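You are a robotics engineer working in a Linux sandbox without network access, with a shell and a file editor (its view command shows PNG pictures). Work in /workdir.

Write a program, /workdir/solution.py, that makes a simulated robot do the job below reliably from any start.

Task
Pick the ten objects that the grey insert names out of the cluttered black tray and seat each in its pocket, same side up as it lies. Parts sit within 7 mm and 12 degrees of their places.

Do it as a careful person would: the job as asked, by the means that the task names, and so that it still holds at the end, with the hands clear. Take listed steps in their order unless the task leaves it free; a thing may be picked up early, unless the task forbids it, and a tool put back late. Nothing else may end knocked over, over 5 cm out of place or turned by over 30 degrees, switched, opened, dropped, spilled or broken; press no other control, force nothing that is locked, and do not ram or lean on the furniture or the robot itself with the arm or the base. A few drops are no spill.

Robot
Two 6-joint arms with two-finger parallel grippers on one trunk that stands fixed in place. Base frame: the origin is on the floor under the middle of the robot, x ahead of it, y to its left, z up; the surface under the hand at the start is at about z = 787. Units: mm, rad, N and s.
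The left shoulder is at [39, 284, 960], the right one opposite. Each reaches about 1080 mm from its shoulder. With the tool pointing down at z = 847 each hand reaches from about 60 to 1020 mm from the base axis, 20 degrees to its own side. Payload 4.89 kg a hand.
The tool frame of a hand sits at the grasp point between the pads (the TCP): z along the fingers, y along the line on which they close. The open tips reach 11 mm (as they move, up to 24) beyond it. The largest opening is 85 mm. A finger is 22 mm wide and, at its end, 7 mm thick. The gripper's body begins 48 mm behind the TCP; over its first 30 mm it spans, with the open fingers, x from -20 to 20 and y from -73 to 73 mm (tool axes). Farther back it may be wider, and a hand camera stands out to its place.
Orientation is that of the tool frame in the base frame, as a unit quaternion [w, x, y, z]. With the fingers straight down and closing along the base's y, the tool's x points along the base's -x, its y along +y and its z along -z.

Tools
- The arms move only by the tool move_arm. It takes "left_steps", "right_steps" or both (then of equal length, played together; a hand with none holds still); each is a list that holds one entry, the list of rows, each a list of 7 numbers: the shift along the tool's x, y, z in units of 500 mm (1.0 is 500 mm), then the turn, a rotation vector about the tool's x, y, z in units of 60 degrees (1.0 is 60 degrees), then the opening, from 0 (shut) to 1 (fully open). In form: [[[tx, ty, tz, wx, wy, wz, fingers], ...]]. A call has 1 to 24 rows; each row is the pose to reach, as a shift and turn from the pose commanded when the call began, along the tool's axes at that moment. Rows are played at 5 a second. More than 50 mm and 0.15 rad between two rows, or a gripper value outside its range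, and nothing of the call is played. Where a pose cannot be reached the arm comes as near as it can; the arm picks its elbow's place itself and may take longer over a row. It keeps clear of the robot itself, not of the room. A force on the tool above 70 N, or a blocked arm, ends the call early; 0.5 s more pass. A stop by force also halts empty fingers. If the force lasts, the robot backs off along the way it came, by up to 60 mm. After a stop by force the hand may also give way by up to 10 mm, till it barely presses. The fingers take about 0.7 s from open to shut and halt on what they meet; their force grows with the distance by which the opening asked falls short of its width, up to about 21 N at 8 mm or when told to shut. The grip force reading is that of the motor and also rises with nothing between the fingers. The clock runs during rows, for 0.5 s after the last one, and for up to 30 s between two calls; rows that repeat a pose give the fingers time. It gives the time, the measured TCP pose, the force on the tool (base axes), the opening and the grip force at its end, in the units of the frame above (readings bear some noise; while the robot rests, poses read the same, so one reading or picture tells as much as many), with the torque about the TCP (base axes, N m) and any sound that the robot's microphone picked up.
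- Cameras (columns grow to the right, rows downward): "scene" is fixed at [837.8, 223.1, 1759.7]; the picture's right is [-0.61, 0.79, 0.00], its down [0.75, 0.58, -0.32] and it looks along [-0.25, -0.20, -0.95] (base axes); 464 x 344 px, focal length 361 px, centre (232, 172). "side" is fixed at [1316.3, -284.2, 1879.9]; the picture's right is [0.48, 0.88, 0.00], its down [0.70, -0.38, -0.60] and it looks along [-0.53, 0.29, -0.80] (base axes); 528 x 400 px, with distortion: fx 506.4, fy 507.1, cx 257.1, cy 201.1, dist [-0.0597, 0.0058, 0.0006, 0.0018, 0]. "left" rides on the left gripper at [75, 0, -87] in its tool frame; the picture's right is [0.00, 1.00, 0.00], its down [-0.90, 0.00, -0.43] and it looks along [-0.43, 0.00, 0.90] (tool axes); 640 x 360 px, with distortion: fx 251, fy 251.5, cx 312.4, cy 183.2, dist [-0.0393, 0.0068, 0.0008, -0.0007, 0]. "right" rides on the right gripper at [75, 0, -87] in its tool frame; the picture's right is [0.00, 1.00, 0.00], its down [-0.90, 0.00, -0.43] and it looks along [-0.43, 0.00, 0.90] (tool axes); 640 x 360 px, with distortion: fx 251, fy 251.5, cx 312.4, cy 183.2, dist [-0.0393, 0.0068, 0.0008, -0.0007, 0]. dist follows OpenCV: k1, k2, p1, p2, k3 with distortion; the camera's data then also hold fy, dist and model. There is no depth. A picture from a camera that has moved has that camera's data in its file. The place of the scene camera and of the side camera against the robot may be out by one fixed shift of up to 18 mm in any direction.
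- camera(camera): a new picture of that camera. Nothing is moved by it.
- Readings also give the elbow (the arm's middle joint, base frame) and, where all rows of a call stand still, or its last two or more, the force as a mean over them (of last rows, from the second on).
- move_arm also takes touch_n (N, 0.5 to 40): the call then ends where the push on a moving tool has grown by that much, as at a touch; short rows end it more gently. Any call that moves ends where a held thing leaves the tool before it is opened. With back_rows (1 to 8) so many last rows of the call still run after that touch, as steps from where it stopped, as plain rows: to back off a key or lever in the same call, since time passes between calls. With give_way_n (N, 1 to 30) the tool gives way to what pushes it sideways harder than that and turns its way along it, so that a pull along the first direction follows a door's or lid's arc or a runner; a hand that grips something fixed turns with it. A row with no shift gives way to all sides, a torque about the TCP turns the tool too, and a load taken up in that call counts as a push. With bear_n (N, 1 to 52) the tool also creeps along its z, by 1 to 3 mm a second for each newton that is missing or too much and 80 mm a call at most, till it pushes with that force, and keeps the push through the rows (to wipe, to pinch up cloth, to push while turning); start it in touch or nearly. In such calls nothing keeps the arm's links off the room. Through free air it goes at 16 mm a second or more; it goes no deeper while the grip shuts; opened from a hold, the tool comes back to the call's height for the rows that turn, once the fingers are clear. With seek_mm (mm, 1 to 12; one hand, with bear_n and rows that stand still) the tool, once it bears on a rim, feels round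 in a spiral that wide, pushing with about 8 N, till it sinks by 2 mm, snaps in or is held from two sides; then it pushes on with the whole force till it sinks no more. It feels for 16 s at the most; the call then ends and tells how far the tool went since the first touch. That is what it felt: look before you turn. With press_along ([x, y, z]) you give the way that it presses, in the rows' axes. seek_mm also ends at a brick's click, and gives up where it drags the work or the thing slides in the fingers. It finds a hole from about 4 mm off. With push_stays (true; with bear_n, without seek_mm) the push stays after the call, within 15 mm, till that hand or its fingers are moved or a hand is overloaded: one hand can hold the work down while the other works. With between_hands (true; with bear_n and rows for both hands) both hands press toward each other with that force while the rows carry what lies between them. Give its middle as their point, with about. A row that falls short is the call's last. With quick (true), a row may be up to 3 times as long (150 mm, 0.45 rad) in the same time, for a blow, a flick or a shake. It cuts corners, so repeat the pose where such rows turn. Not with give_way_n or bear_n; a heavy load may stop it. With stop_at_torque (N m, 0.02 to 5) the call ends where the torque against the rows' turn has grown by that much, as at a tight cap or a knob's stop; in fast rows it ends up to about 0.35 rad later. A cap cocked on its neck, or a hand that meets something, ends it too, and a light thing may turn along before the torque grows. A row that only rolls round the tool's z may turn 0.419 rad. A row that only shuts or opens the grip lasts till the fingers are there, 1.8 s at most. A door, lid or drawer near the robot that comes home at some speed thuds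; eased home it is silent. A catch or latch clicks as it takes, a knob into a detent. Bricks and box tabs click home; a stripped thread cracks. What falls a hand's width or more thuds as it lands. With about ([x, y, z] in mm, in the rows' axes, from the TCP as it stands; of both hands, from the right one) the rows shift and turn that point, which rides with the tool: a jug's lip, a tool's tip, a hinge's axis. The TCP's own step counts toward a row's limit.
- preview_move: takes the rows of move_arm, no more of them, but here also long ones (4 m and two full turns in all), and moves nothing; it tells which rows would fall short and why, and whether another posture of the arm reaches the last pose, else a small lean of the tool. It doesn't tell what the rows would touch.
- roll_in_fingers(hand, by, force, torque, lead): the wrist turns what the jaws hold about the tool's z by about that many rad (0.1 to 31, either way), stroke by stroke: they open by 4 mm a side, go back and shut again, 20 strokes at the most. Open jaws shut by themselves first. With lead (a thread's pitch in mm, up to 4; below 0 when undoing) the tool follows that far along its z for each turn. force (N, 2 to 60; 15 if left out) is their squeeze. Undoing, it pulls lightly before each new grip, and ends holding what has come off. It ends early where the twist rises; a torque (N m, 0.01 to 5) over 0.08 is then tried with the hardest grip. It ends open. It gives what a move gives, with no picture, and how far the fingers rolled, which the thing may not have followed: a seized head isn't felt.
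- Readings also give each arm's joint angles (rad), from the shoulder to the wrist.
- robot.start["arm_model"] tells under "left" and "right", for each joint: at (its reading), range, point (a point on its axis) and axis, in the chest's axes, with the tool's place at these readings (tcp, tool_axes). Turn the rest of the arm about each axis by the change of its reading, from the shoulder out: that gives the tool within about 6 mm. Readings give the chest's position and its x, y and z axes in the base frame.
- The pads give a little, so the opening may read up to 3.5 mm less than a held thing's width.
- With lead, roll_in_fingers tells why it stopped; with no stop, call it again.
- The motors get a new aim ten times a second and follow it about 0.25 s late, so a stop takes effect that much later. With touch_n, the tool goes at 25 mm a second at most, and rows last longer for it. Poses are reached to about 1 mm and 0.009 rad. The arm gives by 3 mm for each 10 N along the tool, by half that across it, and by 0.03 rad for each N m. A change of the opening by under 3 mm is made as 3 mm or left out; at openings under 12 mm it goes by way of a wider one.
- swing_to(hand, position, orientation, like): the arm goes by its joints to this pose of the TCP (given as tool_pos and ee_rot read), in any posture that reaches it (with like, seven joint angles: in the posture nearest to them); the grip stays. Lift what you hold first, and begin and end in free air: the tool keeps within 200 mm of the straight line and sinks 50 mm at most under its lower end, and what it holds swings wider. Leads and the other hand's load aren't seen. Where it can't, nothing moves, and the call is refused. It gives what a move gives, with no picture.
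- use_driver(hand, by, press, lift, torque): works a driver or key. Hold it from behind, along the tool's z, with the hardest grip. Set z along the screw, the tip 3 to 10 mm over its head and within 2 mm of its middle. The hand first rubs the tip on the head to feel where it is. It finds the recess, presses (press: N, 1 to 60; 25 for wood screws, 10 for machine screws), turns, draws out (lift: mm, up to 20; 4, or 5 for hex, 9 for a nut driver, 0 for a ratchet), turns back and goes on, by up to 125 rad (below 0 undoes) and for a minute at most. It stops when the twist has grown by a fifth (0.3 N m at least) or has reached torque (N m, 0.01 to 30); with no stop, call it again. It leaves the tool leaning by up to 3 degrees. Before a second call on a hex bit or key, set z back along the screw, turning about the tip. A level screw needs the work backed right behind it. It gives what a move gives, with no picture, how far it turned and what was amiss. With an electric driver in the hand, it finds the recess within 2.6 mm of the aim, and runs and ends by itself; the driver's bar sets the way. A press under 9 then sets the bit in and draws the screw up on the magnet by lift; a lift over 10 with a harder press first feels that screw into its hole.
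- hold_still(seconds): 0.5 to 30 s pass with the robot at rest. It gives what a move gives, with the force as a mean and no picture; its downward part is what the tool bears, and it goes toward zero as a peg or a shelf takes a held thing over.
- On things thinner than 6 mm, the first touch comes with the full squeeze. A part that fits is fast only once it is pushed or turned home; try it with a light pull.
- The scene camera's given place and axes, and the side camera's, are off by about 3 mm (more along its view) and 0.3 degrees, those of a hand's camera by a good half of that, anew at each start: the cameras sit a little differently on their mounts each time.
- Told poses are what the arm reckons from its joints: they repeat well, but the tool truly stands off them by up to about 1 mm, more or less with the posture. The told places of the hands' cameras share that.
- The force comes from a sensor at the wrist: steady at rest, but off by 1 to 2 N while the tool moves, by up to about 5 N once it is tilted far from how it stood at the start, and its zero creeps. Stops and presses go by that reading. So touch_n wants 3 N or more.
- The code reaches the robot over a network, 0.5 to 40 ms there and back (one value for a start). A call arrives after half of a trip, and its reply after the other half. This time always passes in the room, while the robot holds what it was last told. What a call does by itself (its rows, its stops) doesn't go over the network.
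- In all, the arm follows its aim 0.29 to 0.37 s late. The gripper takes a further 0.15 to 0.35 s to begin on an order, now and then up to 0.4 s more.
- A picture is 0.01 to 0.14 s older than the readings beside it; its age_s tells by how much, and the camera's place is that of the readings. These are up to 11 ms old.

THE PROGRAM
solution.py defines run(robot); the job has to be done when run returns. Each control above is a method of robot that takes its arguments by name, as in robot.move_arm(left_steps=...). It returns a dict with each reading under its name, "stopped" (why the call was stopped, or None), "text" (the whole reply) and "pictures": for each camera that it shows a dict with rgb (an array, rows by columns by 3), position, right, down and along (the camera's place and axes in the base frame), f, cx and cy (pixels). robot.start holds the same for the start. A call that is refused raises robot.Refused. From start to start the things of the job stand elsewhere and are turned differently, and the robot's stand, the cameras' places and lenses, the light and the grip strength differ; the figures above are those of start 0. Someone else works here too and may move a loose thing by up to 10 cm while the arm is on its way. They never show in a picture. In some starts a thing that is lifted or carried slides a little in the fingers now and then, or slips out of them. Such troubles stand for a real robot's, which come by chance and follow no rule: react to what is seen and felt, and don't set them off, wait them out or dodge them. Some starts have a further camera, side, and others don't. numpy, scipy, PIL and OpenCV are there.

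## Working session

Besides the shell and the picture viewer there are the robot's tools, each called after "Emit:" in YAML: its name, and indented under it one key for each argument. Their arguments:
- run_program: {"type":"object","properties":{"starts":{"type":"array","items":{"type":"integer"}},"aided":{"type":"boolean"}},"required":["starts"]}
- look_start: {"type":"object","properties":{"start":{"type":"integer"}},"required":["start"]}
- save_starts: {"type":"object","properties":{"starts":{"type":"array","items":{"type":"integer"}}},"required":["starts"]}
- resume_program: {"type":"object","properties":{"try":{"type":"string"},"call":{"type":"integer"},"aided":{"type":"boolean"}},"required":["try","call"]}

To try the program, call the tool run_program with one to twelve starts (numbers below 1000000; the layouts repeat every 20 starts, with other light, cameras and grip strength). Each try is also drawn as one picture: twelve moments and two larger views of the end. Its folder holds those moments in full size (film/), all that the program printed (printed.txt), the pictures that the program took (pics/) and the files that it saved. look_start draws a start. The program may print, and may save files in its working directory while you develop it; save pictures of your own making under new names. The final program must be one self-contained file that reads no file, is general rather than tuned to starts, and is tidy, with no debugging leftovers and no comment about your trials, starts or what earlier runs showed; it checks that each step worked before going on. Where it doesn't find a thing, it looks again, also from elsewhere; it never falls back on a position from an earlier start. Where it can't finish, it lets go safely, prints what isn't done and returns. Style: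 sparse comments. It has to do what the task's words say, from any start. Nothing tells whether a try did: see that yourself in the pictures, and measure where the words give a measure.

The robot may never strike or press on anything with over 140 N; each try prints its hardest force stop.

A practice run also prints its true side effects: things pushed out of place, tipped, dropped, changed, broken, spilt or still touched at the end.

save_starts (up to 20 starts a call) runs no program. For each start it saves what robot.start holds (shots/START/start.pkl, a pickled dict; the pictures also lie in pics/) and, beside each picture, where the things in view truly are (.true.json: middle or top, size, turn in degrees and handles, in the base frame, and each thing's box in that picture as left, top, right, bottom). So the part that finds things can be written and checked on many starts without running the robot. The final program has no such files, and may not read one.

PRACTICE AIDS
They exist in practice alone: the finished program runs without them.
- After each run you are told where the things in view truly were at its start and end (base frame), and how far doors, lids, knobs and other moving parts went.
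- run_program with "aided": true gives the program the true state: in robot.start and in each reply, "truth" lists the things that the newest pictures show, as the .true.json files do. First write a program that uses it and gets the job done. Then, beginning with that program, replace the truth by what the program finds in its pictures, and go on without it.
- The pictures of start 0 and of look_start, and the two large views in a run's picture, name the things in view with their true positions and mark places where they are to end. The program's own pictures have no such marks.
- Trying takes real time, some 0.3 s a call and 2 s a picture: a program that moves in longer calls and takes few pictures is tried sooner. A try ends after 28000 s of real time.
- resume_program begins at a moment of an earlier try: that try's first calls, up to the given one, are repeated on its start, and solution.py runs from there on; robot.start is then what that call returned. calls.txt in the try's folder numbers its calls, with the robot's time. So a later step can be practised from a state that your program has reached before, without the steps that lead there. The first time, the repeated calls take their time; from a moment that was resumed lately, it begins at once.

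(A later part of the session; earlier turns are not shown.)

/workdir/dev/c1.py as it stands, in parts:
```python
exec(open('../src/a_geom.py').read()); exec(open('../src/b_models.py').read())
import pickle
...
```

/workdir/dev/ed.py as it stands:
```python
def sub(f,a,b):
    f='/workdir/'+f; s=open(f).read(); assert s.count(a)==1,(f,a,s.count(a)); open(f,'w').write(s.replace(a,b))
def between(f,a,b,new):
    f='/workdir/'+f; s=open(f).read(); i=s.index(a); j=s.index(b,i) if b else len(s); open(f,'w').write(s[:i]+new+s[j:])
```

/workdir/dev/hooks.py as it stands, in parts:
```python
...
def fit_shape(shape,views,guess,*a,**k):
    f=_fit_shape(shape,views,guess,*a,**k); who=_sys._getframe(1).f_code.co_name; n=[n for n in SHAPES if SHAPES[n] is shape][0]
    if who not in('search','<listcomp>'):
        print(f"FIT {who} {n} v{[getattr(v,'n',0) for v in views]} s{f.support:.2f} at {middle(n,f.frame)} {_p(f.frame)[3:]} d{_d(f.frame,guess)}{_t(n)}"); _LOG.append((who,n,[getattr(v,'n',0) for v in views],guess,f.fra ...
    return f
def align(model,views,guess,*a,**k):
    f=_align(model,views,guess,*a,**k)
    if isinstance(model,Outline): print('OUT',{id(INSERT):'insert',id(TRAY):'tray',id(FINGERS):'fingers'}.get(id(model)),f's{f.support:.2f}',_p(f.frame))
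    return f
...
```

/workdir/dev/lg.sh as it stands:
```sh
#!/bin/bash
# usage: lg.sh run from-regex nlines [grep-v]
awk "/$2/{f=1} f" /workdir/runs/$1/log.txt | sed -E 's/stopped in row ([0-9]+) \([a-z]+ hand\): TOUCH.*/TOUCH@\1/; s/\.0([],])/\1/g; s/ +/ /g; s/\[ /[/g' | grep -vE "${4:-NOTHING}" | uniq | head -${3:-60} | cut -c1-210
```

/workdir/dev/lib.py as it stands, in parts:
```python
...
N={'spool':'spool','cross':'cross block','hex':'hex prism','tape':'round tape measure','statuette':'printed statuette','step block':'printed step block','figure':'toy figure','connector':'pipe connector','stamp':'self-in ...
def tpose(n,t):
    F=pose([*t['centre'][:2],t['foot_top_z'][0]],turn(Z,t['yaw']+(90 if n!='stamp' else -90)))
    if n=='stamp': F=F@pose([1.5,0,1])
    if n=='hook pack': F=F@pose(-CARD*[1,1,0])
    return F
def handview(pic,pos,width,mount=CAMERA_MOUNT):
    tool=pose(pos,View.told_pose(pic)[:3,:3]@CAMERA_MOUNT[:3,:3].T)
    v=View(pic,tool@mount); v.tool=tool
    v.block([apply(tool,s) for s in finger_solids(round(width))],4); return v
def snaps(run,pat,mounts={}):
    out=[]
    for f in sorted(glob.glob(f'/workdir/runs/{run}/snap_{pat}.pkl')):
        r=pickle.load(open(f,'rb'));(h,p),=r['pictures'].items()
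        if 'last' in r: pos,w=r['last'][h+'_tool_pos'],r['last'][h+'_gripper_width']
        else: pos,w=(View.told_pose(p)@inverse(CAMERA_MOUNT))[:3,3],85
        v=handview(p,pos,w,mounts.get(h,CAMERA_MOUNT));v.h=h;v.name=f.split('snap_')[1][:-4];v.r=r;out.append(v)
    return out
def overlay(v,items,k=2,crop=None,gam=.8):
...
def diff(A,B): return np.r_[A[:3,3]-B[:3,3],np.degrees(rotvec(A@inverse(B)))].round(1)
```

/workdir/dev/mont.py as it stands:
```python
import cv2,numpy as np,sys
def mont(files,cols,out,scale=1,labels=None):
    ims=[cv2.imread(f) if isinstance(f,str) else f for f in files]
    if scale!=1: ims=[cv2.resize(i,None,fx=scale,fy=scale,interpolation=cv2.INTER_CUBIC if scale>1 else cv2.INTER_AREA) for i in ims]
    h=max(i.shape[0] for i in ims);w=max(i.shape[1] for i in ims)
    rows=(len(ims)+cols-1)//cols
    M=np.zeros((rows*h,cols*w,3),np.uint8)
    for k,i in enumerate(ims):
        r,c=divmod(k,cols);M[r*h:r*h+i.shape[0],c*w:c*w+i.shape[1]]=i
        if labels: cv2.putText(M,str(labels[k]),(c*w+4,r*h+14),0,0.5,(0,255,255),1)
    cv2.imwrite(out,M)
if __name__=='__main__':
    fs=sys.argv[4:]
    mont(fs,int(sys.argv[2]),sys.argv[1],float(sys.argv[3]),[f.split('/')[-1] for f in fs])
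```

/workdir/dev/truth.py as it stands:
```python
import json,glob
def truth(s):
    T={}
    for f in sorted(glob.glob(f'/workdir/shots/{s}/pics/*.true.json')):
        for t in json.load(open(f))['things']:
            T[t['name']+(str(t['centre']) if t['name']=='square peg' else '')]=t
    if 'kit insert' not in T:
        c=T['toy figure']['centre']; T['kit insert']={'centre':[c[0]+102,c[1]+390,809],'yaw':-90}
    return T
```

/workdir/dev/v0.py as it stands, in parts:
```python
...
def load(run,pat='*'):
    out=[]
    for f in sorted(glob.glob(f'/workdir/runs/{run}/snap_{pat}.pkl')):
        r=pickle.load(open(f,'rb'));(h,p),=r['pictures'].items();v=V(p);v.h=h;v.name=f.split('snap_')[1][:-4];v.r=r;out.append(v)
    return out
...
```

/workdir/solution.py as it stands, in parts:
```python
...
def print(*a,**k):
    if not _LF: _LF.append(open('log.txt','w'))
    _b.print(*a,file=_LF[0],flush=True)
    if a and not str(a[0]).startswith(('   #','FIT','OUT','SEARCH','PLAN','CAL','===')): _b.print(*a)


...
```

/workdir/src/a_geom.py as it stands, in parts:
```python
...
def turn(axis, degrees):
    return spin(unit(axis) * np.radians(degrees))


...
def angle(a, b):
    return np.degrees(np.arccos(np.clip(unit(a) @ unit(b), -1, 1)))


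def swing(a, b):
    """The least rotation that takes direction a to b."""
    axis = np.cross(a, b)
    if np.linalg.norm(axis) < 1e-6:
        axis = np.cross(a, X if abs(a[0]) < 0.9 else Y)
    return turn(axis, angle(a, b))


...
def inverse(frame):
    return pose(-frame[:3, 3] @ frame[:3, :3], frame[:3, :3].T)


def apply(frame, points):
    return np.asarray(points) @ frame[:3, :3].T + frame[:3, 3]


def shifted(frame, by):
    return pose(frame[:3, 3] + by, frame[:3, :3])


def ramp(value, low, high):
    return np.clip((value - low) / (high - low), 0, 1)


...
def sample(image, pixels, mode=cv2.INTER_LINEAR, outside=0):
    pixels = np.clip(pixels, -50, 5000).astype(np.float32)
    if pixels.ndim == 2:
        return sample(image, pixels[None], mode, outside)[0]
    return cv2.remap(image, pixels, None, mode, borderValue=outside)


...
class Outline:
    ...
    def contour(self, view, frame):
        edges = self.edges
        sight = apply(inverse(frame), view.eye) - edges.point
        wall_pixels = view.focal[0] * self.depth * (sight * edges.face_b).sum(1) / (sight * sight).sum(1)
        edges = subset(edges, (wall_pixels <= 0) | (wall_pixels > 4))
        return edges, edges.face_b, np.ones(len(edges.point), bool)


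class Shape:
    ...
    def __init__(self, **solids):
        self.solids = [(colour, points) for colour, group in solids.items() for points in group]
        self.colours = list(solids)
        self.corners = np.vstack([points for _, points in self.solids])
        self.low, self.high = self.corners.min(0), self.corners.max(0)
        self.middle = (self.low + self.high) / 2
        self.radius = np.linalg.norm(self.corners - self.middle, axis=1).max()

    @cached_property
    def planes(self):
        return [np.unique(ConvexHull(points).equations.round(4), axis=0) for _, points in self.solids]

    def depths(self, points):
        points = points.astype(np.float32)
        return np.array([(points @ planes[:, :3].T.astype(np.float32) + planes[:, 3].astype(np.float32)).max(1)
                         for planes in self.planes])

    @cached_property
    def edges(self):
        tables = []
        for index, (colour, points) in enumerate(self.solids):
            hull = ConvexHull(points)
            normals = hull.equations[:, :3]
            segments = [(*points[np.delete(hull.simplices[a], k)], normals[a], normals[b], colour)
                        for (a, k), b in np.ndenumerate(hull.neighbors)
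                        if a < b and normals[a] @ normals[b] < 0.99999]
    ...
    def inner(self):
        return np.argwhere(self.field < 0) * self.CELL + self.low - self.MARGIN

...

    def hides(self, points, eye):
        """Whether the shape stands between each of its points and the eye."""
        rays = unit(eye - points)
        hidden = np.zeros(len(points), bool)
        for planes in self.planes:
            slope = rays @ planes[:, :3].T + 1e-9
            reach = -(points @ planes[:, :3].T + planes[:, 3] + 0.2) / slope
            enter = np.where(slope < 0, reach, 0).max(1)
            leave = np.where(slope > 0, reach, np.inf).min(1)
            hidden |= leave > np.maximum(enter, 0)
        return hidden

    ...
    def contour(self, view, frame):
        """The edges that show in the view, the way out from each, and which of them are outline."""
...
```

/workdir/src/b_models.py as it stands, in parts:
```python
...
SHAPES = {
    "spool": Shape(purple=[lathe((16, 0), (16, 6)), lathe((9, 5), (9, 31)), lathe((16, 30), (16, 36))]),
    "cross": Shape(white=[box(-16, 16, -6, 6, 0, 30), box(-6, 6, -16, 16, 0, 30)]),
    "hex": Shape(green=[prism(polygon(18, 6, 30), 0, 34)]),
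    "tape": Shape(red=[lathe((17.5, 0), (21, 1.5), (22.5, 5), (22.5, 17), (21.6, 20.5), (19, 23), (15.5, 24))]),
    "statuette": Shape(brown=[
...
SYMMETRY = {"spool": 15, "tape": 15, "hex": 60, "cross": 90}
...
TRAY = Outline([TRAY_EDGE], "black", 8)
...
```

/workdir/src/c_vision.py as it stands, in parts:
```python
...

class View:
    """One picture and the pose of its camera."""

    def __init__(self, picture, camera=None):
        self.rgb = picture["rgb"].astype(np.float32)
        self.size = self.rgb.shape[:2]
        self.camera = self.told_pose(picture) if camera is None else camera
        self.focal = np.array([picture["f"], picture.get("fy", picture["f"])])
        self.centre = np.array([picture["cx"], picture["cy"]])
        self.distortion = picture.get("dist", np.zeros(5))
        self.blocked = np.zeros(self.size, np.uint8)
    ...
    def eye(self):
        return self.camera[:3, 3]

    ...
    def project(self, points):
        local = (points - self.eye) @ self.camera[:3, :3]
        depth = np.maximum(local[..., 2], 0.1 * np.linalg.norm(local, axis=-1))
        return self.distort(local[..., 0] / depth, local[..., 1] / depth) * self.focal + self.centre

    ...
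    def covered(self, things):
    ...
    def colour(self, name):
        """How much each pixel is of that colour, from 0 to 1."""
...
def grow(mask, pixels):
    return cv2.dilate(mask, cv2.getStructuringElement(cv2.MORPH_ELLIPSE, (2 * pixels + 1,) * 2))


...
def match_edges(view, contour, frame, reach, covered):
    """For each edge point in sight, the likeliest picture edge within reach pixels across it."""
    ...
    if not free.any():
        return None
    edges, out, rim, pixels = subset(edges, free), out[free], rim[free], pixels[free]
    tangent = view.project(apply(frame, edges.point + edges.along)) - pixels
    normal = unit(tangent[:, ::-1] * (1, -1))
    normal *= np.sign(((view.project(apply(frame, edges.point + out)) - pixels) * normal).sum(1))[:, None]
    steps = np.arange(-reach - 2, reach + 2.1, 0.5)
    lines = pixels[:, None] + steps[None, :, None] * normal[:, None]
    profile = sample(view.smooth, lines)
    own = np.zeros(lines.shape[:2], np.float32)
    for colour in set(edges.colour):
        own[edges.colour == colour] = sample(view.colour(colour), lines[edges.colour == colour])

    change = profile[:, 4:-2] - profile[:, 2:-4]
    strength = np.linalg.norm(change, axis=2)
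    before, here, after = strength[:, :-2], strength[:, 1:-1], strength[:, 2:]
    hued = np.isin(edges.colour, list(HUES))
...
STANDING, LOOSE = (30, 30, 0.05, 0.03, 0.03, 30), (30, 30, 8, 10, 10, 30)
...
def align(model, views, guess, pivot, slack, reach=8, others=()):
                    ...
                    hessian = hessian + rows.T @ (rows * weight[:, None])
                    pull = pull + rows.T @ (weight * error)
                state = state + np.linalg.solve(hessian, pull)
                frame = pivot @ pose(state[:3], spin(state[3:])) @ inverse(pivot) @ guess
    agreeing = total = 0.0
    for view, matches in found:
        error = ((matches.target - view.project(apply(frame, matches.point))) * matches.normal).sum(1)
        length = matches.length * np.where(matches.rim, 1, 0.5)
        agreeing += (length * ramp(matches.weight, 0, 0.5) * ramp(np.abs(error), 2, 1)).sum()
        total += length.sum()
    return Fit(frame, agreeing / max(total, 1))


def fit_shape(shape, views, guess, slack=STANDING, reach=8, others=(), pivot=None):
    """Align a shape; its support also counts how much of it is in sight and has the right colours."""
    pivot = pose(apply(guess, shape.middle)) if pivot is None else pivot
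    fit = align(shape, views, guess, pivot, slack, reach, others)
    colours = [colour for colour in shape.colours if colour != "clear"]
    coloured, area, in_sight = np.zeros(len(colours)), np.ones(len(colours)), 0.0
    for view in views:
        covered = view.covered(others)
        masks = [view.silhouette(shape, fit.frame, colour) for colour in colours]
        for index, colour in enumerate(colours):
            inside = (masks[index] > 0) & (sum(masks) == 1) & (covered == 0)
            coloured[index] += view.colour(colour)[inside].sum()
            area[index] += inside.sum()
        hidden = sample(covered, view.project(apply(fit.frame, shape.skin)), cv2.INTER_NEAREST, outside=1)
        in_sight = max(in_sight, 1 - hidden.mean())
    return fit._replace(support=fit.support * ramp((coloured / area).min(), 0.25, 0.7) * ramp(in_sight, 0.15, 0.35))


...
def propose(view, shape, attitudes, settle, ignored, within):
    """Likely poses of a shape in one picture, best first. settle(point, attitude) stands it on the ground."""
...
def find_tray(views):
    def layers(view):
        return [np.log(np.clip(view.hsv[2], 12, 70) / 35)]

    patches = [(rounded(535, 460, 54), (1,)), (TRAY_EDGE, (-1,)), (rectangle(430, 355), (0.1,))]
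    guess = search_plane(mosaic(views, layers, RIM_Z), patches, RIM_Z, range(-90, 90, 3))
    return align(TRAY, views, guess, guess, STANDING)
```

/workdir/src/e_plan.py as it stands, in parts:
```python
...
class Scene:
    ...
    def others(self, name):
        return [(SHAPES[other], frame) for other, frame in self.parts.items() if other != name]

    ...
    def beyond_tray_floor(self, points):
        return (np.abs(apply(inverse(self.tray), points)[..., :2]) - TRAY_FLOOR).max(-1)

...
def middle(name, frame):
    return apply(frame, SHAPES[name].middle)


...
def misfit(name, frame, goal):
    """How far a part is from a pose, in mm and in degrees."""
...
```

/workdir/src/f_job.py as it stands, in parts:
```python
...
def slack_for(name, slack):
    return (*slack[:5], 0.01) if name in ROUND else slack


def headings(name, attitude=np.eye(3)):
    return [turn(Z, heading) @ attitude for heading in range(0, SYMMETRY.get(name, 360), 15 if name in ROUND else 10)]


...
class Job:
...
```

```bash
cd /workdir && dev/lg.sh 014_start22 "=== hook pack call" 22; dev/lg.sh 014_start24 "v.168, 170" 18; cd dev; python - <<'E'
from lib import *
ims=[]
for run in ('014_start24',):
    st=pickle.load(open(f'../runs/{run}/state_017.pkl','rb'))
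    vs=[v for v in snaps(run,'0[01]?',dict(zip(('left','right'),st['mounts']))) if v.name in('008','010','015','017')]
    for v in vs:
        im=overlay(v,[(TRAY,st['tray'])],k=1.4,gam=.6); ims.append(im)
cv2.imwrite('../view/a.png',np.vstack([np.hstack(ims[i:i+2]) for i in range(0,len(ims),2)]))
E
```

```text
=== hook pack call 145 real 324s
PLAN hook pack cost 0.7 left grip(-55, 3, np.float64(35.1)) tilt 45 yaw 61 op 36 side [-30.6 17. -0. ] goal [930.6 360.1 806.3 -0.1 -0.1 0.1]
 #146 297s l travel<approach n20 [850.7, -182.4, 936.1] w36.5 g0.1 F[0.8, 0.8, 0.8] 
FIT refind hook pack v[147] s0.52 at [889.5 -206.1 820.8] [-0. -0. -29.2] d[-0.3 1.5 0. 0. 0. -0.1] TRUE [890, -206, 821] yaw -119.0 tilt 0 z [803, 838]
 #148 302s l feel<pinch n22 [851.2, -181.4, 849.6] w36.5 g0.0 F[0.5, 1, 0.2] 
 #149 304s l set_opening<pinch n3 [851.7, -181.9, 854.8] w16.1 g22.8 F[1.6, 0.3, 7.6] 
 #150 306s l pinch<transfer_pack n7 [821.3, -165.9, 864.6] w12.0 g23.0 F[2.6, -2, 6.2] 
 #151 308s l pinch<transfer_pack n8 [822.5, -164.9, 990.4] w0.7 g15.7 F[1, 0.8, -0.4] 
 #152 312s l travel<transfer_pack n14 [910.3, 361.6, 990.2] w0.7 g15.3 F[0.3, -0.3, 0.4] 
OUT insert s0.94 [890.8 270.4 819.3 -0. -0.1 0.1]
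 #154 313s l transfer_pack<seat n3 [907.3, 362.7, 918.8] w0.7 g16.1 F[-0.2, 0, 0.2] 
 #155 315s l feel<transfer_pack n6 [908.4, 362.1, 891.3] w0.7 g15.7 F[0, -0.2, 1.6] 
 #156 316s l set_opening<transfer_pack n3 [908, 362.3, 890.4] w36.0 g0.1 F[0.2, 0.4, 0.7] 
 #157 319s l feel<transfer_pack n9 [885.9, 363.7, 853.2] w36.0 g0.1 F[0.9, 0.2, 0.9] 
 #158 321s l transfer_pack<seat n5 [853.6, 363.3, 885] w36.0 g0.1 F[0.2, 0.4, 0.5] 
 #159 322s l travel<look n3 [853.6, 363.3, 934.7] w36.0 g0.1 F[-0.1, -0.2, 0.4] 
 #160 327s l travel<look n21 [929.4, 361.8, 963.4] w85.2 g0.1 F[0.6, 0.1, 0.9] 
FIT check hook pack v[161] s0.88 at [921.6 360.1 827.2] [-0.2 -0.2 -2.4] d[-9. -0.3 3.1 -0.1 -0.1 -2.5] TRUE [922, 360, 824] yaw -92.0 tilt 0 z [806, 841]
 #162 328s l travel<look n5 [919.4, 408.2, 979.4] w85.2 g0.0 F[0.7, 0.3, 0.2] 
 #164 331s l travel<look n8 [919.7, 316.2, 979.7] w85.2 g0.1 F[0.1, 0.5, 0.9] 
SEARCH hook pack v[163, 165] s0.70 [922.6 359.8 807.9 -2. -1.3 -2.6] 0.7s TRUE [922, 360, 824] yaw -92.0 tilt 0 z [806, 841]
PLAN hook pack cost 2.2 left grip(-55, 3, np.float64(35.1)) tilt 46 yaw 88 op 36 side [-0. 0. -0.] goal [930.6 360.4 806.3 -0. -0.1 0.1]
SEARCH hook pack v[168, 170] s0.72 [848.9 -312.8 805.5 1.3 -2. -36.1] 0.3s TRUE [850, -313, 821] yaw -126.0 tilt 0 z [803, 838]
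PLAN hook pack cost 0.9 left grip(-55, 3, np.float64(35.1)) tilt 47 yaw -127 op 36 side [-28.3 20.6 -0.9] goal [879.2 260. 805.9 0. 0.1 0.1]
 #171 382s r park<use n15 [400.5, -540.7, 1118.5] w85.1 g0.2 F[0.3, 0, 0] 
 #172 389s l travel<approach n24 [732.1, -177.1, 1078.8] w35.9 g0.0 F[-0.9, 0.1, 0.2] 
 #173 392s l travel<approach n8 [811.1, -285.5, 934.7] w35.9 g0.1 F[-0.6, 0.3, 0.3] 
FIT refind hook pack v[174] s0.62 at [851.1 -309. 823.2] [1.4 -2. -35. ] d[2.9 3.9 -0. 0. 0. 1.1] TRUE [850, -313, 821] yaw -126.0 tilt 0 z [803, 838]
 #175 398s l feel<pinch n23 [811.4, -278.7, 856.8] w35.9 g0.1 F[-0.4, 0, 2.6] TOUCH@23
 #176 399s l set_opening<pinch n3 [810.6, -278.7, 857.8] w9.7 g23.7 F[-0.2, 0.2, 3.6] 
 #177 401s l pinch<transfer_pack n7 [783.2, -258.3, 867.3] w7.2 g23.8 F[0.4, -1, 3.6] 
 #178 404s l pinch<transfer_pack n8 [783.6, -257.9, 993.5] w0.8 g16.6 F[0.1, 0.1, -0.3] 
 #179 407s l travel<transfer_pack n14 [857.6, 261.6, 987.3] w0.8 g16.9 F[-0.1, 0.8, 0.4] 
OUT insert s0.92 [840.6 170.9 819. 0. 0.1 0.2]
 #181 408s l transfer_pack<seat n3 [858, 262.9, 919] w0.8 g17.0 F[-0.4, 1.1, 0.8] 
 #182 410s l feel<transfer_pack n6 [857.5, 262.7, 903] w1.1 g16.1 F[-0.1, 0.8, 1.1] TOUCH@6
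 #183 412s l set_opening<transfer_pack n3 [857.5, 262.7, 903.1] w35.9 g0.1 F[-0.3, 1.1, 0.5] 
 #184 415s l feel<transfer_pack n12 [836.3, 264, 852.1] w35.9 g0.2 F[0.2, 1.2, 0.7] 
 #185 416s l transfer_pack<seat n5 [804.3, 264, 883.9] w35.9 g0.0 F[-0.1, 0.6, 0.3] 
 #186 418s l travel<look n3 [804.2, 263.7, 935.6] w35.9 g0.0 F[-0.3, 1, -0.1] 
```

View /workdir/view/a.png

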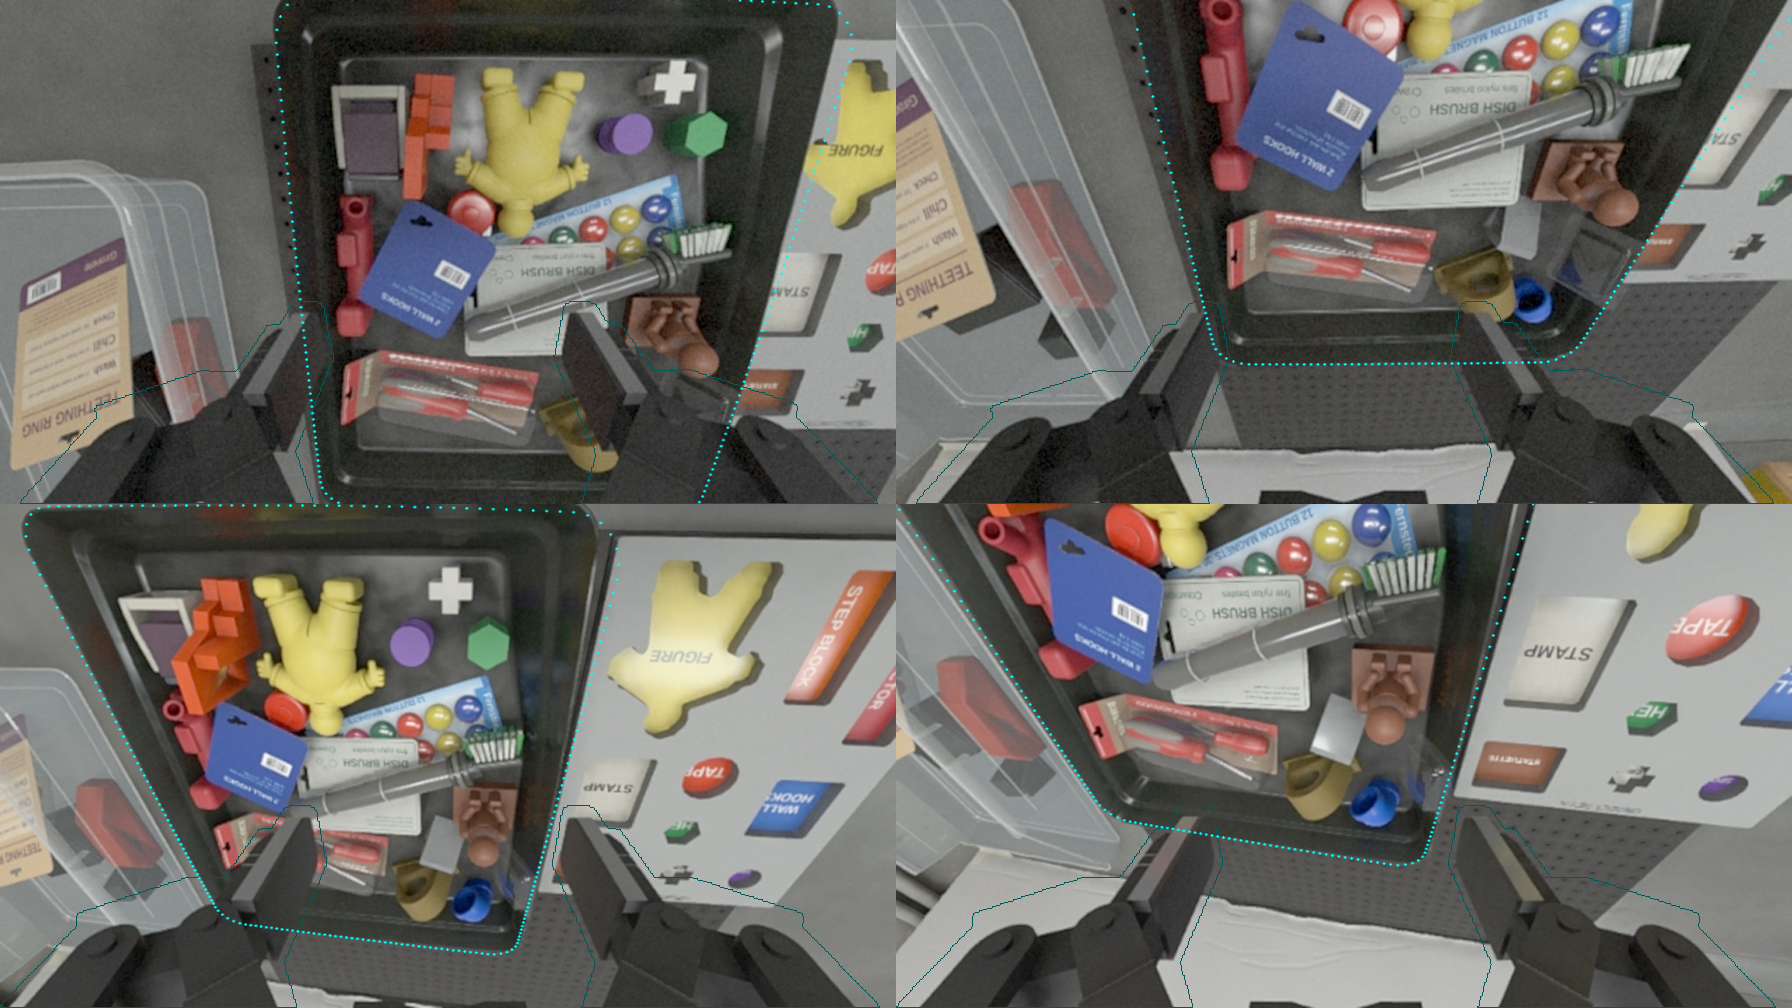

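```bash
cd /workdir/dev; cat >> lib.py <<'E'
def rsnaps(run,names=None):
    out=[]
    for f in sorted(glob.glob(f'/workdir/runs/{run}/snap_*.pkl')):
        n=int(f.split('snap_')[1][:-4])
        if names is not None and n not in names: continue
        r=pickle.load(open(f,'rb'));(h,p),=r['pictures'].items()
        v=handview(p,r['last'][h+'_tool_pos'],min(r['last'][h+'_gripper_width'],85),r['mount']);v.h=h;v.n=n;v.r=r;v.T={t['name']:t for t in r.get('truth',[])};out.append(v)
    return out
def grid(ims,cols,f='a'):
    ims=list(ims); h=max(i.shape[0] for i in ims); w=max(i.shape[1] for i in ims)
    ims=[cv2.copyMakeBorder(i,0,h-i.shape[0],0,w-i.shape[1],0) for i in ims]
    while len(ims)%cols: ims.append(ims[0]*0)
    cv2.imwrite(f'/workdir/view/{f}.png',np.vstack([np.hstack(ims[i:i+cols]) for i in range(0,len(ims),cols)]))
class _R: start={}
def mkjob(st):
    j=Job(_R); sc=j.scene; sc.insert,sc.tray,sc.parts=st['insert'],st['tray'],dict(st['parts']); j.seated=set(st['seated']); return j
E
cat > t1.py <<'E'
from lib import *
ims=[]
for run in ('008_start9','014_start22','014_start24','014_start25'):
    vs=rsnaps(run,(8,10,15,17)); st=vs[-1].r['state']; T={}
    for v in vs: T.update(v.T)
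    t=time.time(); f=find_tray(vs); print(run,'find',f.support.round(2),diff(inverse(st['insert'])@f.frame,np.eye(4)),round(time.time()-t,1))
    for d in ((0,0),(0,-10),(0,10)):
        g=shifted(st['tray'],(*d,0)); f=align(TRAY,vs,g,g,STANDING,8); print('   ',d,f.support.round(2),diff(inverse(st['insert'])@f.frame,np.eye(4)))
    job=mkjob(pickle.load(open(f'../runs/{run}/state_017.pkl','rb')))
    F=tpose('tape',T[N['tape']]); o=job.scene.others('tape')
    for G in (F,job.scene.parts['tape']):
        f=fit_shape(SHAPES['tape'],vs,G,STANDING,8,o); a=align(SHAPES['tape'],vs,G,G,STANDING,8,o)
        print('  tape',f.support.round(2),a.support.round(2),diff(f.frame,G),[align(SHAPES['tape'],[v],G,G,STANDING,8,o).support.round(2) for v in vs])
    if run[-2:] in('24','25'):
      for G in (F,job.scene.parts['tape']):
        for v in vs: ims.append(overlay(v,[(SHAPES['tape'],G)],k=5,crop=30))
grid(ims,4)
E
timeout 300 python t1.py
```

```text
008_start9 find 0.56 [  33.2 -380.9   43.     0.     0.    -0.4] 0.2
    (0, 0) 0.54 [  32.3 -378.5   43.    -0.     0.    -1.4]
    (0, -10) 0.56 [  33.2 -380.9   43.     0.     0.    -0.4]
    (0, 10) 0.22 [  33.1 -354.8   43.    -0.     0.    -0.4]
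  tape 0.51 0.51 [ 0.3 -0.6  0.   0.   0.  11.2] [np.float64(0.49), np.float64(0.46), np.float64(0.73), np.float64(0.72)]
  tape 0.52 0.53 [-0.   0.2  0.   0.   0.  -0.3] [np.float64(0.46), np.float64(0.46), np.float64(0.76), np.float64(0.68)]
014_start22 find 0.55 [  30.7 -381.    43.     0.    -0.     1.3] 0.2
    (0, 0) 0.37 [  27.2 -387.5   43.     0.    -0.    -0.7]
    (0, -10) 0.44 [  28.6 -394.8   43.     0.    -0.1   -0. ]
    (0, 10) 0.6 [  28.1 -377.9   43.     0.    -0.    -1.1]
  tape 0.72 0.72 [ 1.1 -1.   0.   0.   0.   6.6] [np.float64(0.5), np.float64(0.81), np.float64(0.75), np.float64(0.81)]
  tape 0.71 0.74 [ 0.  -0.   0.   0.  -0.  -3.6] [np.float64(0.51), np.float64(0.8), np.float64(0.76), np.float64(0.89)]
014_start24 find 0.63 [  27.4 -383.6   43.     0.    -0.     0.9] 0.2
    (0, 0) 0.53 [  31.4 -380.    43.     0.    -0.    -2. ]
    (0, -10) 0.64 [  27.5 -383.8   43.     0.    -0.     0.7]
    (0, 10) 0.44 [  27.7 -377.9   43.    -0.    -0.    -0.5]
  tape 0.49 0.49 [ 0.8  0.4 -0.   0.  -0.   6.6] [np.float64(0.47), np.float64(0.4), np.float64(0.81), np.float64(0.89)]
  tape 0.54 0.55 [ 0.4 -0.1 -0.   0.   0.  -0.9] [np.float64(0.6), np.float64(0.51), np.float64(0.7), np.float64(0.54)]
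014_start25 find 0.65 [  36.6 -382.3   43.    -0.    -0.    -1.2] 0.2
    (0, 0) 0.56 [  37.4 -387.3   42.9    0.    -0.     1.9]
    (0, -10) 0.45 [  37.2 -398.5   42.9   -0.    -0.    -0.3]
    (0, 10) 0.65 [  36.5 -382.3   43.    -0.    -0.    -1.2]
  tape 0.59 0.63 [-0.3 -0.7 -0.   0.  -0.   0.8] [np.float64(0.48), np.float64(0.56), np.float64(0.78), np.float64(0.75)]
  tape 0.62 0.62 [ 0.1  0.1  0.   0.  -0.   7.3] [np.float64(0.58), np.float64(0.53), np.float64(0.72), np.float64(0.56)]
```

View /workdir/view/a.png

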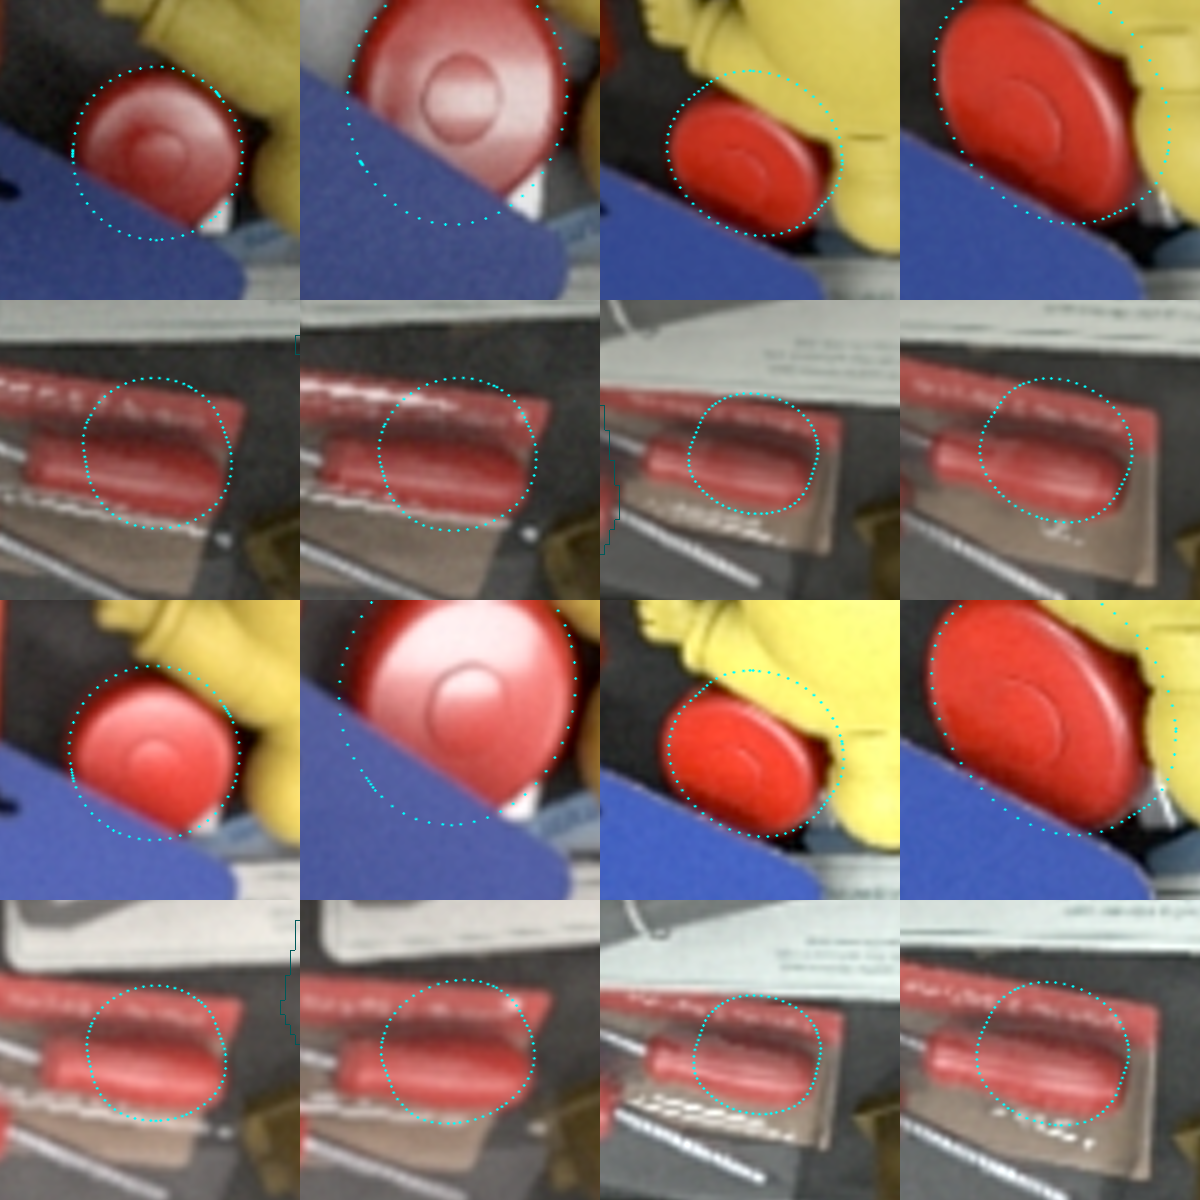

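```bash
cd /workdir/dev; python - <<'E'
from ed import *
sub('src/a_geom.py','''    def hides(self, points, eye):''','''    @cached_property
    def rests(self):
        """The directions, in its own axes, that can point up while it lies still; the steadiest first."""
        planes = ConvexHull(self.corners - self.inner.mean(0)).equations
        ups, heights = -planes[:, :3], -planes[:, 3]
        feet = -ups * heights[:, None]
        stable = (feet @ planes[:, :3].T + planes[:, 3]).max(1) < 0.05
        return ups[stable][np.argsort(heights[stable])]

    def hides(self, points, eye):''')
E
cat > t2.py <<'E'
from lib import *
def tipped(name):
    ups=[Z]+([-Z] if name in ("spool","hex","cross") else [])
    n=len(ups)
    for up in SHAPES[name].rests:
        if all(angle(turn(Z,h)@up,k)>18 for k in ups for h in range(0,360,SYMMETRY.get(name,360))): ups.append(up)
    return ups[n:]
for n in SHAPES: print(n,SHAPES[n].inner.mean(0).round(),[u.round(2).tolist() for u in tipped(n)])
E
timeout 300 python t2.py
```

```text
spool [ 0.  0. 18.] [[-0.38, 0.92, -0.0]]
cross [ 0.  0. 15.] [[-0.71, 0.71, -0.0], [0.0, 1.0, -0.0]]
hex [-0.  0. 17.] [[1.0, 0.0, -0.0]]
tape [ 0.  0. 12.] [[-0.0, 0.0, -1.0], [-0.79, -0.61, 0.0], [-0.56, -0.73, 0.39]]
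statuette [ 2.  0. 27.] [[-0.99, -0.0, -0.13], [0.94, -0.0, -0.35], [0.0, -0.97, -0.25], [-0.0, 0.97, -0.25]]
step block [ 3. -3. 29.] [[-0.0, 1.0, 0.0], [0.0, -1.0, 0.0], [-0.45, -0.89, 0.0], [0.75, -0.0, -0.66], [0.0, -0.38, -0.93], [-1.0, -0.0, -0.0], [0.0, 0.0, -1.0]]
figure [-8.  0. 19.] [[0.12, -0.0, -0.99], [0.26, -0.97, 0.0], [0.26, 0.97, 0.0], [1.0, 0.0, 0.0]]
connector [ 5. -1. 18.] [[0.04, 1.0, -0.0], [-0.0, -1.0, 0.08], [-0.02, 0.0, -1.0], [-1.0, -0.0, 0.0], [-0.92, -0.0, -0.38], [1.0, 0.07, 0.0]]
stamp [ 8.  0. 17.] [[-0.07, -0.0, -1.0], [-0.0, 1.0, -0.0], [0.0, -1.0, 0.0], [-1.0, -0.0, -0.0], [1.0, -0.0, 0.0]]
hook pack [ 7.  5. 18.] [[0.0, 0.0, -1.0], [-0.0, -0.89, 0.45], [-0.86, 0.0, 0.51]]
```

```bash
cd /workdir/dev; cat > bench_make.py <<'E'
from lib import *
def tipped(name):
    ups=[Z]+([-Z] if name in ("spool","hex","cross") else [])
    n=len(ups)
    for up in SHAPES[name].rests:
        if all(angle(turn(Z,h)@up,k)>18 for k in ups for h in range(0,360,SYMMETRY.get(name,360))): ups.append(up)
    return ups[n:]
cases=[]
for run in sys.argv[2:]:
    V={v.n:v for v in rsnaps(run)}; st17=pickle.load(open(f'../runs/{run}/state_017.pkl','rb'))
    sv=[8,10,15,17]; T={}
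    for k in sv: T.update(V[k].T)
    parts={n:tpose(n,T[N[n]]) for n in SHAPES}
    for n in SHAPES: cases.append(('T',run,n,sv,parts[n],{k:f for k,f in parts.items() if k!=n},parts[n],'survey'))
    cnt={}
    for who,n,vs,guess,frame,s in pickle.load(open(f'../runs/{run}/fits.pkl','rb')):
        t=V[vs[-1]].T.get(N[n]); cnt[who,n]=cnt.get((who,n),0)+1
        if who in('refind','check') and t and (t['tilt']<3 or n=='stamp') and cnt[who,n]<3 and misfit(n,frame,tpose(n,t))[0]<8:
            o={k:tpose(k,V[vs[-1]].T[N[k]]) for k in SHAPES if k!=n and N[k] in V[vs[-1]].T}
            cases.append(('T',run,n,vs,shifted(tpose(n,t),(1,1,0)),o,tpose(n,t),who))
    job=mkjob(st17); sc=job.scene; sc.parts=parts; allp=[(SHAPES[k],f) for k,f in parts.items()]
    for n in SHAPES:
        t=time.time()
        for kind,att in (('up',headings(n)),('tip',[turn(Z,h)@swing(u,Z) for u in tipped(n)[:3] for h in range(0,360,20)])):
            for k in (10,15):
                v=V[k]; ign=v.covered(allp); d=[]
                for _,f in propose(v,SHAPES[n],att,partial(sc.stand,SHAPES[n]),ign,lambda p:sc.beyond_tray_floor(p)<40)[:150]:
                    if len(d)<5 and all(max(misfit(n,f,g))>20 for g in d): d.append(f)
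                vs=[k,k-2 if k==10 else k+2]
                fs=sorted([fit_shape(SHAPES[n],[V[j] for j in vs],f,LOOSE,8,allp) for f in d],key=lambda f:-f.support)
                for f in fs[:2]:
                    if f.support>.3: cases.append(('F',run,n,vs,f.frame,parts,None,kind))
        print(run,n,len(cases),round(time.time()-t),flush=True)
pickle.dump(cases,open(sys.argv[1],'wb'))
E
export OMP_NUM_THREADS=1 OPENBLAS_NUM_THREADS=1; (timeout 560 python bench_make.py b1.pkl 008_start9 014_start22 | tail -1) & (timeout 560 python bench_make.py b2.pkl 014_start24 014_start25 | tail -1); wait
```

```text
014_start22 hook pack 113 1
014_start25 hook pack 100 1
```

```bash
cd /workdir/dev; python - <<'E'
from ed import *
sub('src/c_vision.py','''    @cached_property
    def hsv(self):''','''    @cached_property
    def tones(self):
        """The picture with its shadows opened up."""
        return 255 * (self.smooth / 255 + 0.02) ** P['g']

    @cached_property
    def hsv(self):''')
sub('src/c_vision.py','profile = sample(view.smooth, lines)','profile = sample(view.tones, lines)')
sub('src/c_vision.py','''        agreeing += (length * ramp(matches.weight, 0, 0.5) * ramp(np.abs(error), 2, 1)).sum()''','''        across, along = (np.linalg.norm(sample(view.tones, matches.target + way) - sample(view.tones, matches.target - way), axis=1)
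                         for way in (matches.normal, matches.normal[:, ::-1] * (1, -1)))
        parallel = ramp(along / (across + 1), *P['o'])
        agreeing += (length * ramp(matches.weight, 0, 0.5) * ramp(np.abs(error), *P['e']) * parallel).sum()''')
sub('src/c_vision.py','''        hidden = sample(covered, view.project(apply(fit.frame, shape.skin))''','''        around = (grow(sum(masks), 6) > 0) & (grow(sum(masks), 3) == 0) & (covered == 0)
        spill += view.colour(colours[-1])[around].sum(), around.sum()
        hidden = sample(covered, view.project(apply(fit.frame, shape.skin))''')
sub('src/c_vision.py','''    for view in views:
        covered = view.covered(others)
        masks''','''    spill = np.array([0.0, 1.0])
    for view in views:
        covered = view.covered(others)
        masks''')
sub('src/c_vision.py','''    return fit._replace(support=fit.support * ramp((coloured''','''    P['last'] = (fit.support, (coloured / area).min(), spill[0] / spill[1])
    return fit._replace(support=fit.support * ramp((coloured''')
sub('src/c_vision.py','\n\nclass View:',"\nP = dict(g=1, o=(100, 99), e=(2, 1))\n\nclass View:")
E
cat > bench.py <<'E'
from lib import *
cases=sum((pickle.load(open(f,'rb')) for f in sorted(glob.glob('b[0-9].pkl'))),[])
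def ev(tag,verbose=True):
    V={}; R=[]
    for kind,run,n,vs,guess,o,tr,who in cases:
        if run not in V: V={run:{v.n:v for v in rsnaps(run)}}
        f=fit_shape(SHAPES[n],[V[run][k] for k in vs],guess,slack_for(n,STANDING) if kind=='T' else LOOSE,8,[(SHAPES[k],x) for k,x in o.items()])
        R.append((kind,n,who,f.support,np.linalg.norm((middle(n,f.frame)-middle(n,tr))[:2]) if kind=='T' else 0,*P.get('last',(0,0,0))))
    print('==',tag); m=[]
    for n in SHAPES:
        t=np.array([r[3:] for r in R if r[0]=='T' and r[1]==n]); f=np.array([r[3:] for r in R if r[0]=='F' and r[1]==n]+[(0,)*5]); b=f[f[:,0].argmax()]
        m.append((t[:,0].min()-b[0],np.median(t[:,0])-b[0],t[:,1].mean()))
        if verbose: print(f'{n:11s} true min {t[:,0].min():.2f} med {np.median(t[:,0]):.2f} err {t[:,1].mean():.1f}/{t[:,1].max():.1f} col>={t[:,3].min():.2f} spill<={t[:,4].max():.2f} | false {b[0]:.2f} col {b[3]:.2f} spill {b[4]:.2f}')
    print('   ',np.mean(m,0),flush=True)
if __name__=='__main__':
    for a in sys.argv[1:]:
        P.update(eval(a)); ev(a)
E
export OMP_NUM_THREADS=1 OPENBLAS_NUM_THREADS=1; (timeout 500 python bench.py "{}" "dict(o=(.6,.3))" > o1) & (timeout 500 python bench.py "dict(g=.55)" "dict(g=.55,o=(.6,.3),e=(2.5,1.5))" > o2); wait; cat o1 o2
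```

```text
== {}
spool       true min 0.67 med 0.82 err 1.1/1.7 col>=0.91 spill<=0.00 | false 0.00 col 0.00 spill 0.00
cross       true min 0.53 med 0.86 err 1.0/1.7 col>=0.66 spill<=1.00 | false 0.73 col 0.98 spill 0.86
hex         true min 0.68 med 0.88 err 1.0/1.6 col>=0.90 spill<=0.01 | false 0.00 col 0.00 spill 0.00
tape        true min 0.52 med 0.76 err 1.4/2.3 col>=0.86 spill<=0.13 | false 0.78 col 0.87 spill 0.09
statuette   true min 0.71 med 0.81 err 1.2/1.8 col>=0.91 spill<=0.01 | false 0.32 col 0.57 spill 0.10
step block  true min 0.68 med 0.83 err 0.8/1.5 col>=0.96 spill<=0.05 | false 0.00 col 0.00 spill 0.00
figure      true min 0.75 med 0.83 err 1.0/1.6 col>=0.98 spill<=0.22 | false 0.39 col 0.70 spill 0.09
connector   true min 0.81 med 0.88 err 0.6/1.6 col>=0.94 spill<=0.28 | false 0.52 col 0.66 spill 0.15
stamp       true min 0.48 med 0.86 err 1.4/2.3 col>=0.56 spill<=0.02 | false 0.00 col 0.00 spill 0.00
hook pack   true min 0.47 med 0.52 err 1.3/2.8 col>=0.92 spill<=0.06 | false 0.36 col 0.55 spill 0.06
    [0.32 0.49 1.08]
== dict(o=(.6,.3))
spool       true min 0.58 med 0.78 err 1.1/1.7 col>=0.91 spill<=0.00 | false 0.00 col 0.00 spill 0.00
cross       true min 0.49 med 0.71 err 1.0/1.7 col>=0.66 spill<=1.00 | false 0.56 col 0.99 spill 0.57
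hex         true min 0.60 med 0.77 err 1.0/1.6 col>=0.90 spill<=0.01 | false 0.00 col 0.00 spill 0.00
tape        true min 0.47 med 0.73 err 1.4/2.3 col>=0.86 spill<=0.13 | false 0.61 col 0.87 spill 0.09
statuette   true min 0.64 med 0.68 err 1.2/1.8 col>=0.91 spill<=0.01 | false 0.24 col 0.57 spill 0.10
step block  true min 0.60 med 0.78 err 0.8/1.5 col>=0.96 spill<=0.05 | false 0.00 col 0.00 spill 0.00
figure      true min 0.61 med 0.70 err 1.0/1.6 col>=0.98 spill<=0.22 | false 0.24 col 0.69 spill 0.15
connector   true min 0.73 med 0.83 err 0.6/1.6 col>=0.94 spill<=0.28 | false 0.36 col 0.66 spill 0.15
stamp       true min 0.45 med 0.81 err 1.4/2.3 col>=0.56 spill<=0.02 | false 0.00 col 0.00 spill 0.00
hook pack   true min 0.46 med 0.51 err 1.3/2.8 col>=0.92 spill<=0.06 | false 0.18 col 0.55 spill 0.06
    [0.35 0.51 1.08]
== dict(g=.55)
spool       true min 0.69 med 0.83 err 1.1/1.7 col>=0.91 spill<=0.00 | false 0.00 col 0.00 spill 0.00
cross       true min 0.55 med 0.83 err 1.0/1.7 col>=0.66 spill<=1.00 | false 0.66 col 0.91 spill 0.63
hex         true min 0.70 med 0.91 err 1.0/1.6 col>=0.90 spill<=0.01 | false 0.00 col 0.00 spill 0.00
tape        true min 0.63 med 0.79 err 1.4/2.2 col>=0.86 spill<=0.13 | false 0.76 col 0.87 spill 0.08
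statuette   true min 0.72 med 0.83 err 1.2/1.9 col>=0.91 spill<=0.01 | false 0.32 col 0.57 spill 0.10
step block  true min 0.68 med 0.84 err 0.8/1.5 col>=0.96 spill<=0.05 | false 0.00 col 0.00 spill 0.00
figure      true min 0.74 med 0.80 err 1.0/1.6 col>=0.98 spill<=0.22 | false 0.41 col 0.70 spill 0.10
connector   true min 0.79 med 0.83 err 0.7/1.7 col>=0.94 spill<=0.29 | false 0.52 col 0.66 spill 0.15
stamp       true min 0.50 med 0.86 err 1.5/2.5 col>=0.56 spill<=0.02 | false 0.00 col 0.00 spill 0.00
hook pack   true min 0.44 med 0.51 err 1.3/2.9 col>=0.92 spill<=0.07 | false 0.36 col 0.54 spill 0.07
    [0.34 0.5  1.09]
== dict(g=.55,o=(.6,.3),e=(2.5,1.5))
spool       true min 0.60 med 0.83 err 1.1/1.7 col>=0.91 spill<=0.00 | false 0.00 col 0.00 spill 0.00
cross       true min 0.51 med 0.72 err 1.0/1.7 col>=0.66 spill<=1.00 | false 0.54 col 0.99 spill 0.58
hex         true min 0.63 med 0.81 err 1.0/1.6 col>=0.90 spill<=0.01 | false 0.00 col 0.00 spill 0.00
tape        true min 0.59 med 0.81 err 1.4/2.2 col>=0.86 spill<=0.13 | false 0.65 col 0.87 spill 0.08
statuette   true min 0.67 med 0.74 err 1.2/1.9 col>=0.91 spill<=0.01 | false 0.26 col 0.57 spill 0.10
step block  true min 0.67 med 0.81 err 0.8/1.5 col>=0.96 spill<=0.05 | false 0.00 col 0.00 spill 0.00
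figure      true min 0.63 med 0.74 err 1.0/1.6 col>=0.98 spill<=0.22 | false 0.26 col 0.69 spill 0.14
connector   true min 0.77 med 0.83 err 0.7/1.7 col>=0.94 spill<=0.29 | false 0.40 col 0.63 spill 0.16
stamp       true min 0.52 med 0.86 err 1.5/2.5 col>=0.56 spill<=0.02 | false 0.00 col 0.00 spill 0.00
hook pack   true min 0.46 med 0.58 err 1.3/2.9 col>=0.92 spill<=0.07 | false 0.20 col 0.54 spill 0.07
    [0.37 0.54 1.09]
```

```bash
cd /workdir/dev; cat > t3.py <<'E'
from bench import *
P.update(dict(g=.55,o=(.6,.3),e=(2.5,1.5)))
V={}
def show(v,n,F,o,crop):
    k=int(160/crop); im=cv2.resize((255*(v.rgb[:,:,::-1]/255)**.8).astype(np.uint8),None,fx=k,fy=k,interpolation=cv2.INTER_CUBIC)
    m=match_edges(v,SHAPES[n].contour(v,F),F,2,v.covered(o))
    if m:
      for u,w,tg in zip(v.project(apply(F,m.point)),m.weight,m.target):
        cv2.circle(im,tuple((((u+.5)*k-.5)*16).astype(int).tolist()),14,(0,255,0) if w>.4 and np.linalg.norm(u-tg)<2 else (255,0,255),-1,cv2.LINE_AA,4)
    c=np.clip(v.project(middle(n,F)).astype(int),crop,np.array(v.size[::-1])-crop)
    return im[(c[1]-crop)*k:(c[1]+crop)*k,(c[0]-crop)*k:(c[0]+crop)*k]
ims=[]
for K,name,crop in (('F','tape',40),('F','cross',40),('T','cross',40),('T','stamp',53),('T','hook pack',160)):
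    R=[]
    for kind,run,n,vs,guess,o,tr,who in cases:
        if kind!=K or n!=name: continue
        if run not in V: V[run]={v.n:v for v in rsnaps(run)}
        o=[(SHAPES[k],x) for k,x in o.items()]; vv=[V[run][k] for k in vs]
        f=fit_shape(SHAPES[n],vv,guess,slack_for(n,STANDING) if kind=='T' else LOOSE,8,o); R.append((f.support,run,who,vv,f.frame,o))
    R.sort(key=lambda r:r[0]*(1 if K=='T' else -1)); row=[]
    for s,run,who,vv,F,o in R[:4]:
        if len(row)<4: print(K,name,round(s,2),run,who,[v.n for v in vv],diff(F,np.eye(4))); row+=[show(v,name,F,o,crop) for v in vv]
    ims+=row[:4]
grid(ims,4)
E
timeout 300 python t3.py
```

```text
F tape 0.65 014_start24 up [10, 8] [1001.7 -283.6  809.3    7.3   47.9   -1. ]
F tape 0.64 008_start9 up [10, 8] [ 957.3 -182.4  804.4    5.8   46.4   -2.9]
F cross 0.54 014_start24 tip [15, 17] [ 914.4 -132.1  828.9   76.4    2.6  -13.3]
F cross 0.51 014_start24 tip [15, 17] [ 911.1 -161.   836.6  -18.8 -138.2 -109.2]
T cross 0.51 014_start22 refind [31] [727.3  -0.4 803.   -0.   -0.   -0.7]
T cross 0.62 014_start22 check [41] [1040.9  279.7  806.     0.    -0.     0.5]
T cross 0.66 014_start24 check [41] [989.1 180.7 806.    0.   -0.    0.1]
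T cross 0.67 014_start25 check [41] [1040.2  380.2  806.    -0.    -0.    -0.1]
T stamp 0.52 014_start24 survey [8, 10, 15, 17] [ 712.9 -351.3  803.     0.    -0.    -0.1]
T hook pack 0.46 014_start25 refind [105] [ 896.3 -108.9  803.     0.     0.   -28.9]
T hook pack 0.47 014_start22 refind [147] [ 889.3 -206.3  803.    -0.     0.   -29.3]
T hook pack 0.48 014_start25 refind [116] [ 897.8 -109.9  803.     0.     0.   -28.9]
T hook pack 0.5 014_start25 survey [8, 10, 15, 17] [ 896.8 -108.   803.     0.    -0.   -28. ]
```

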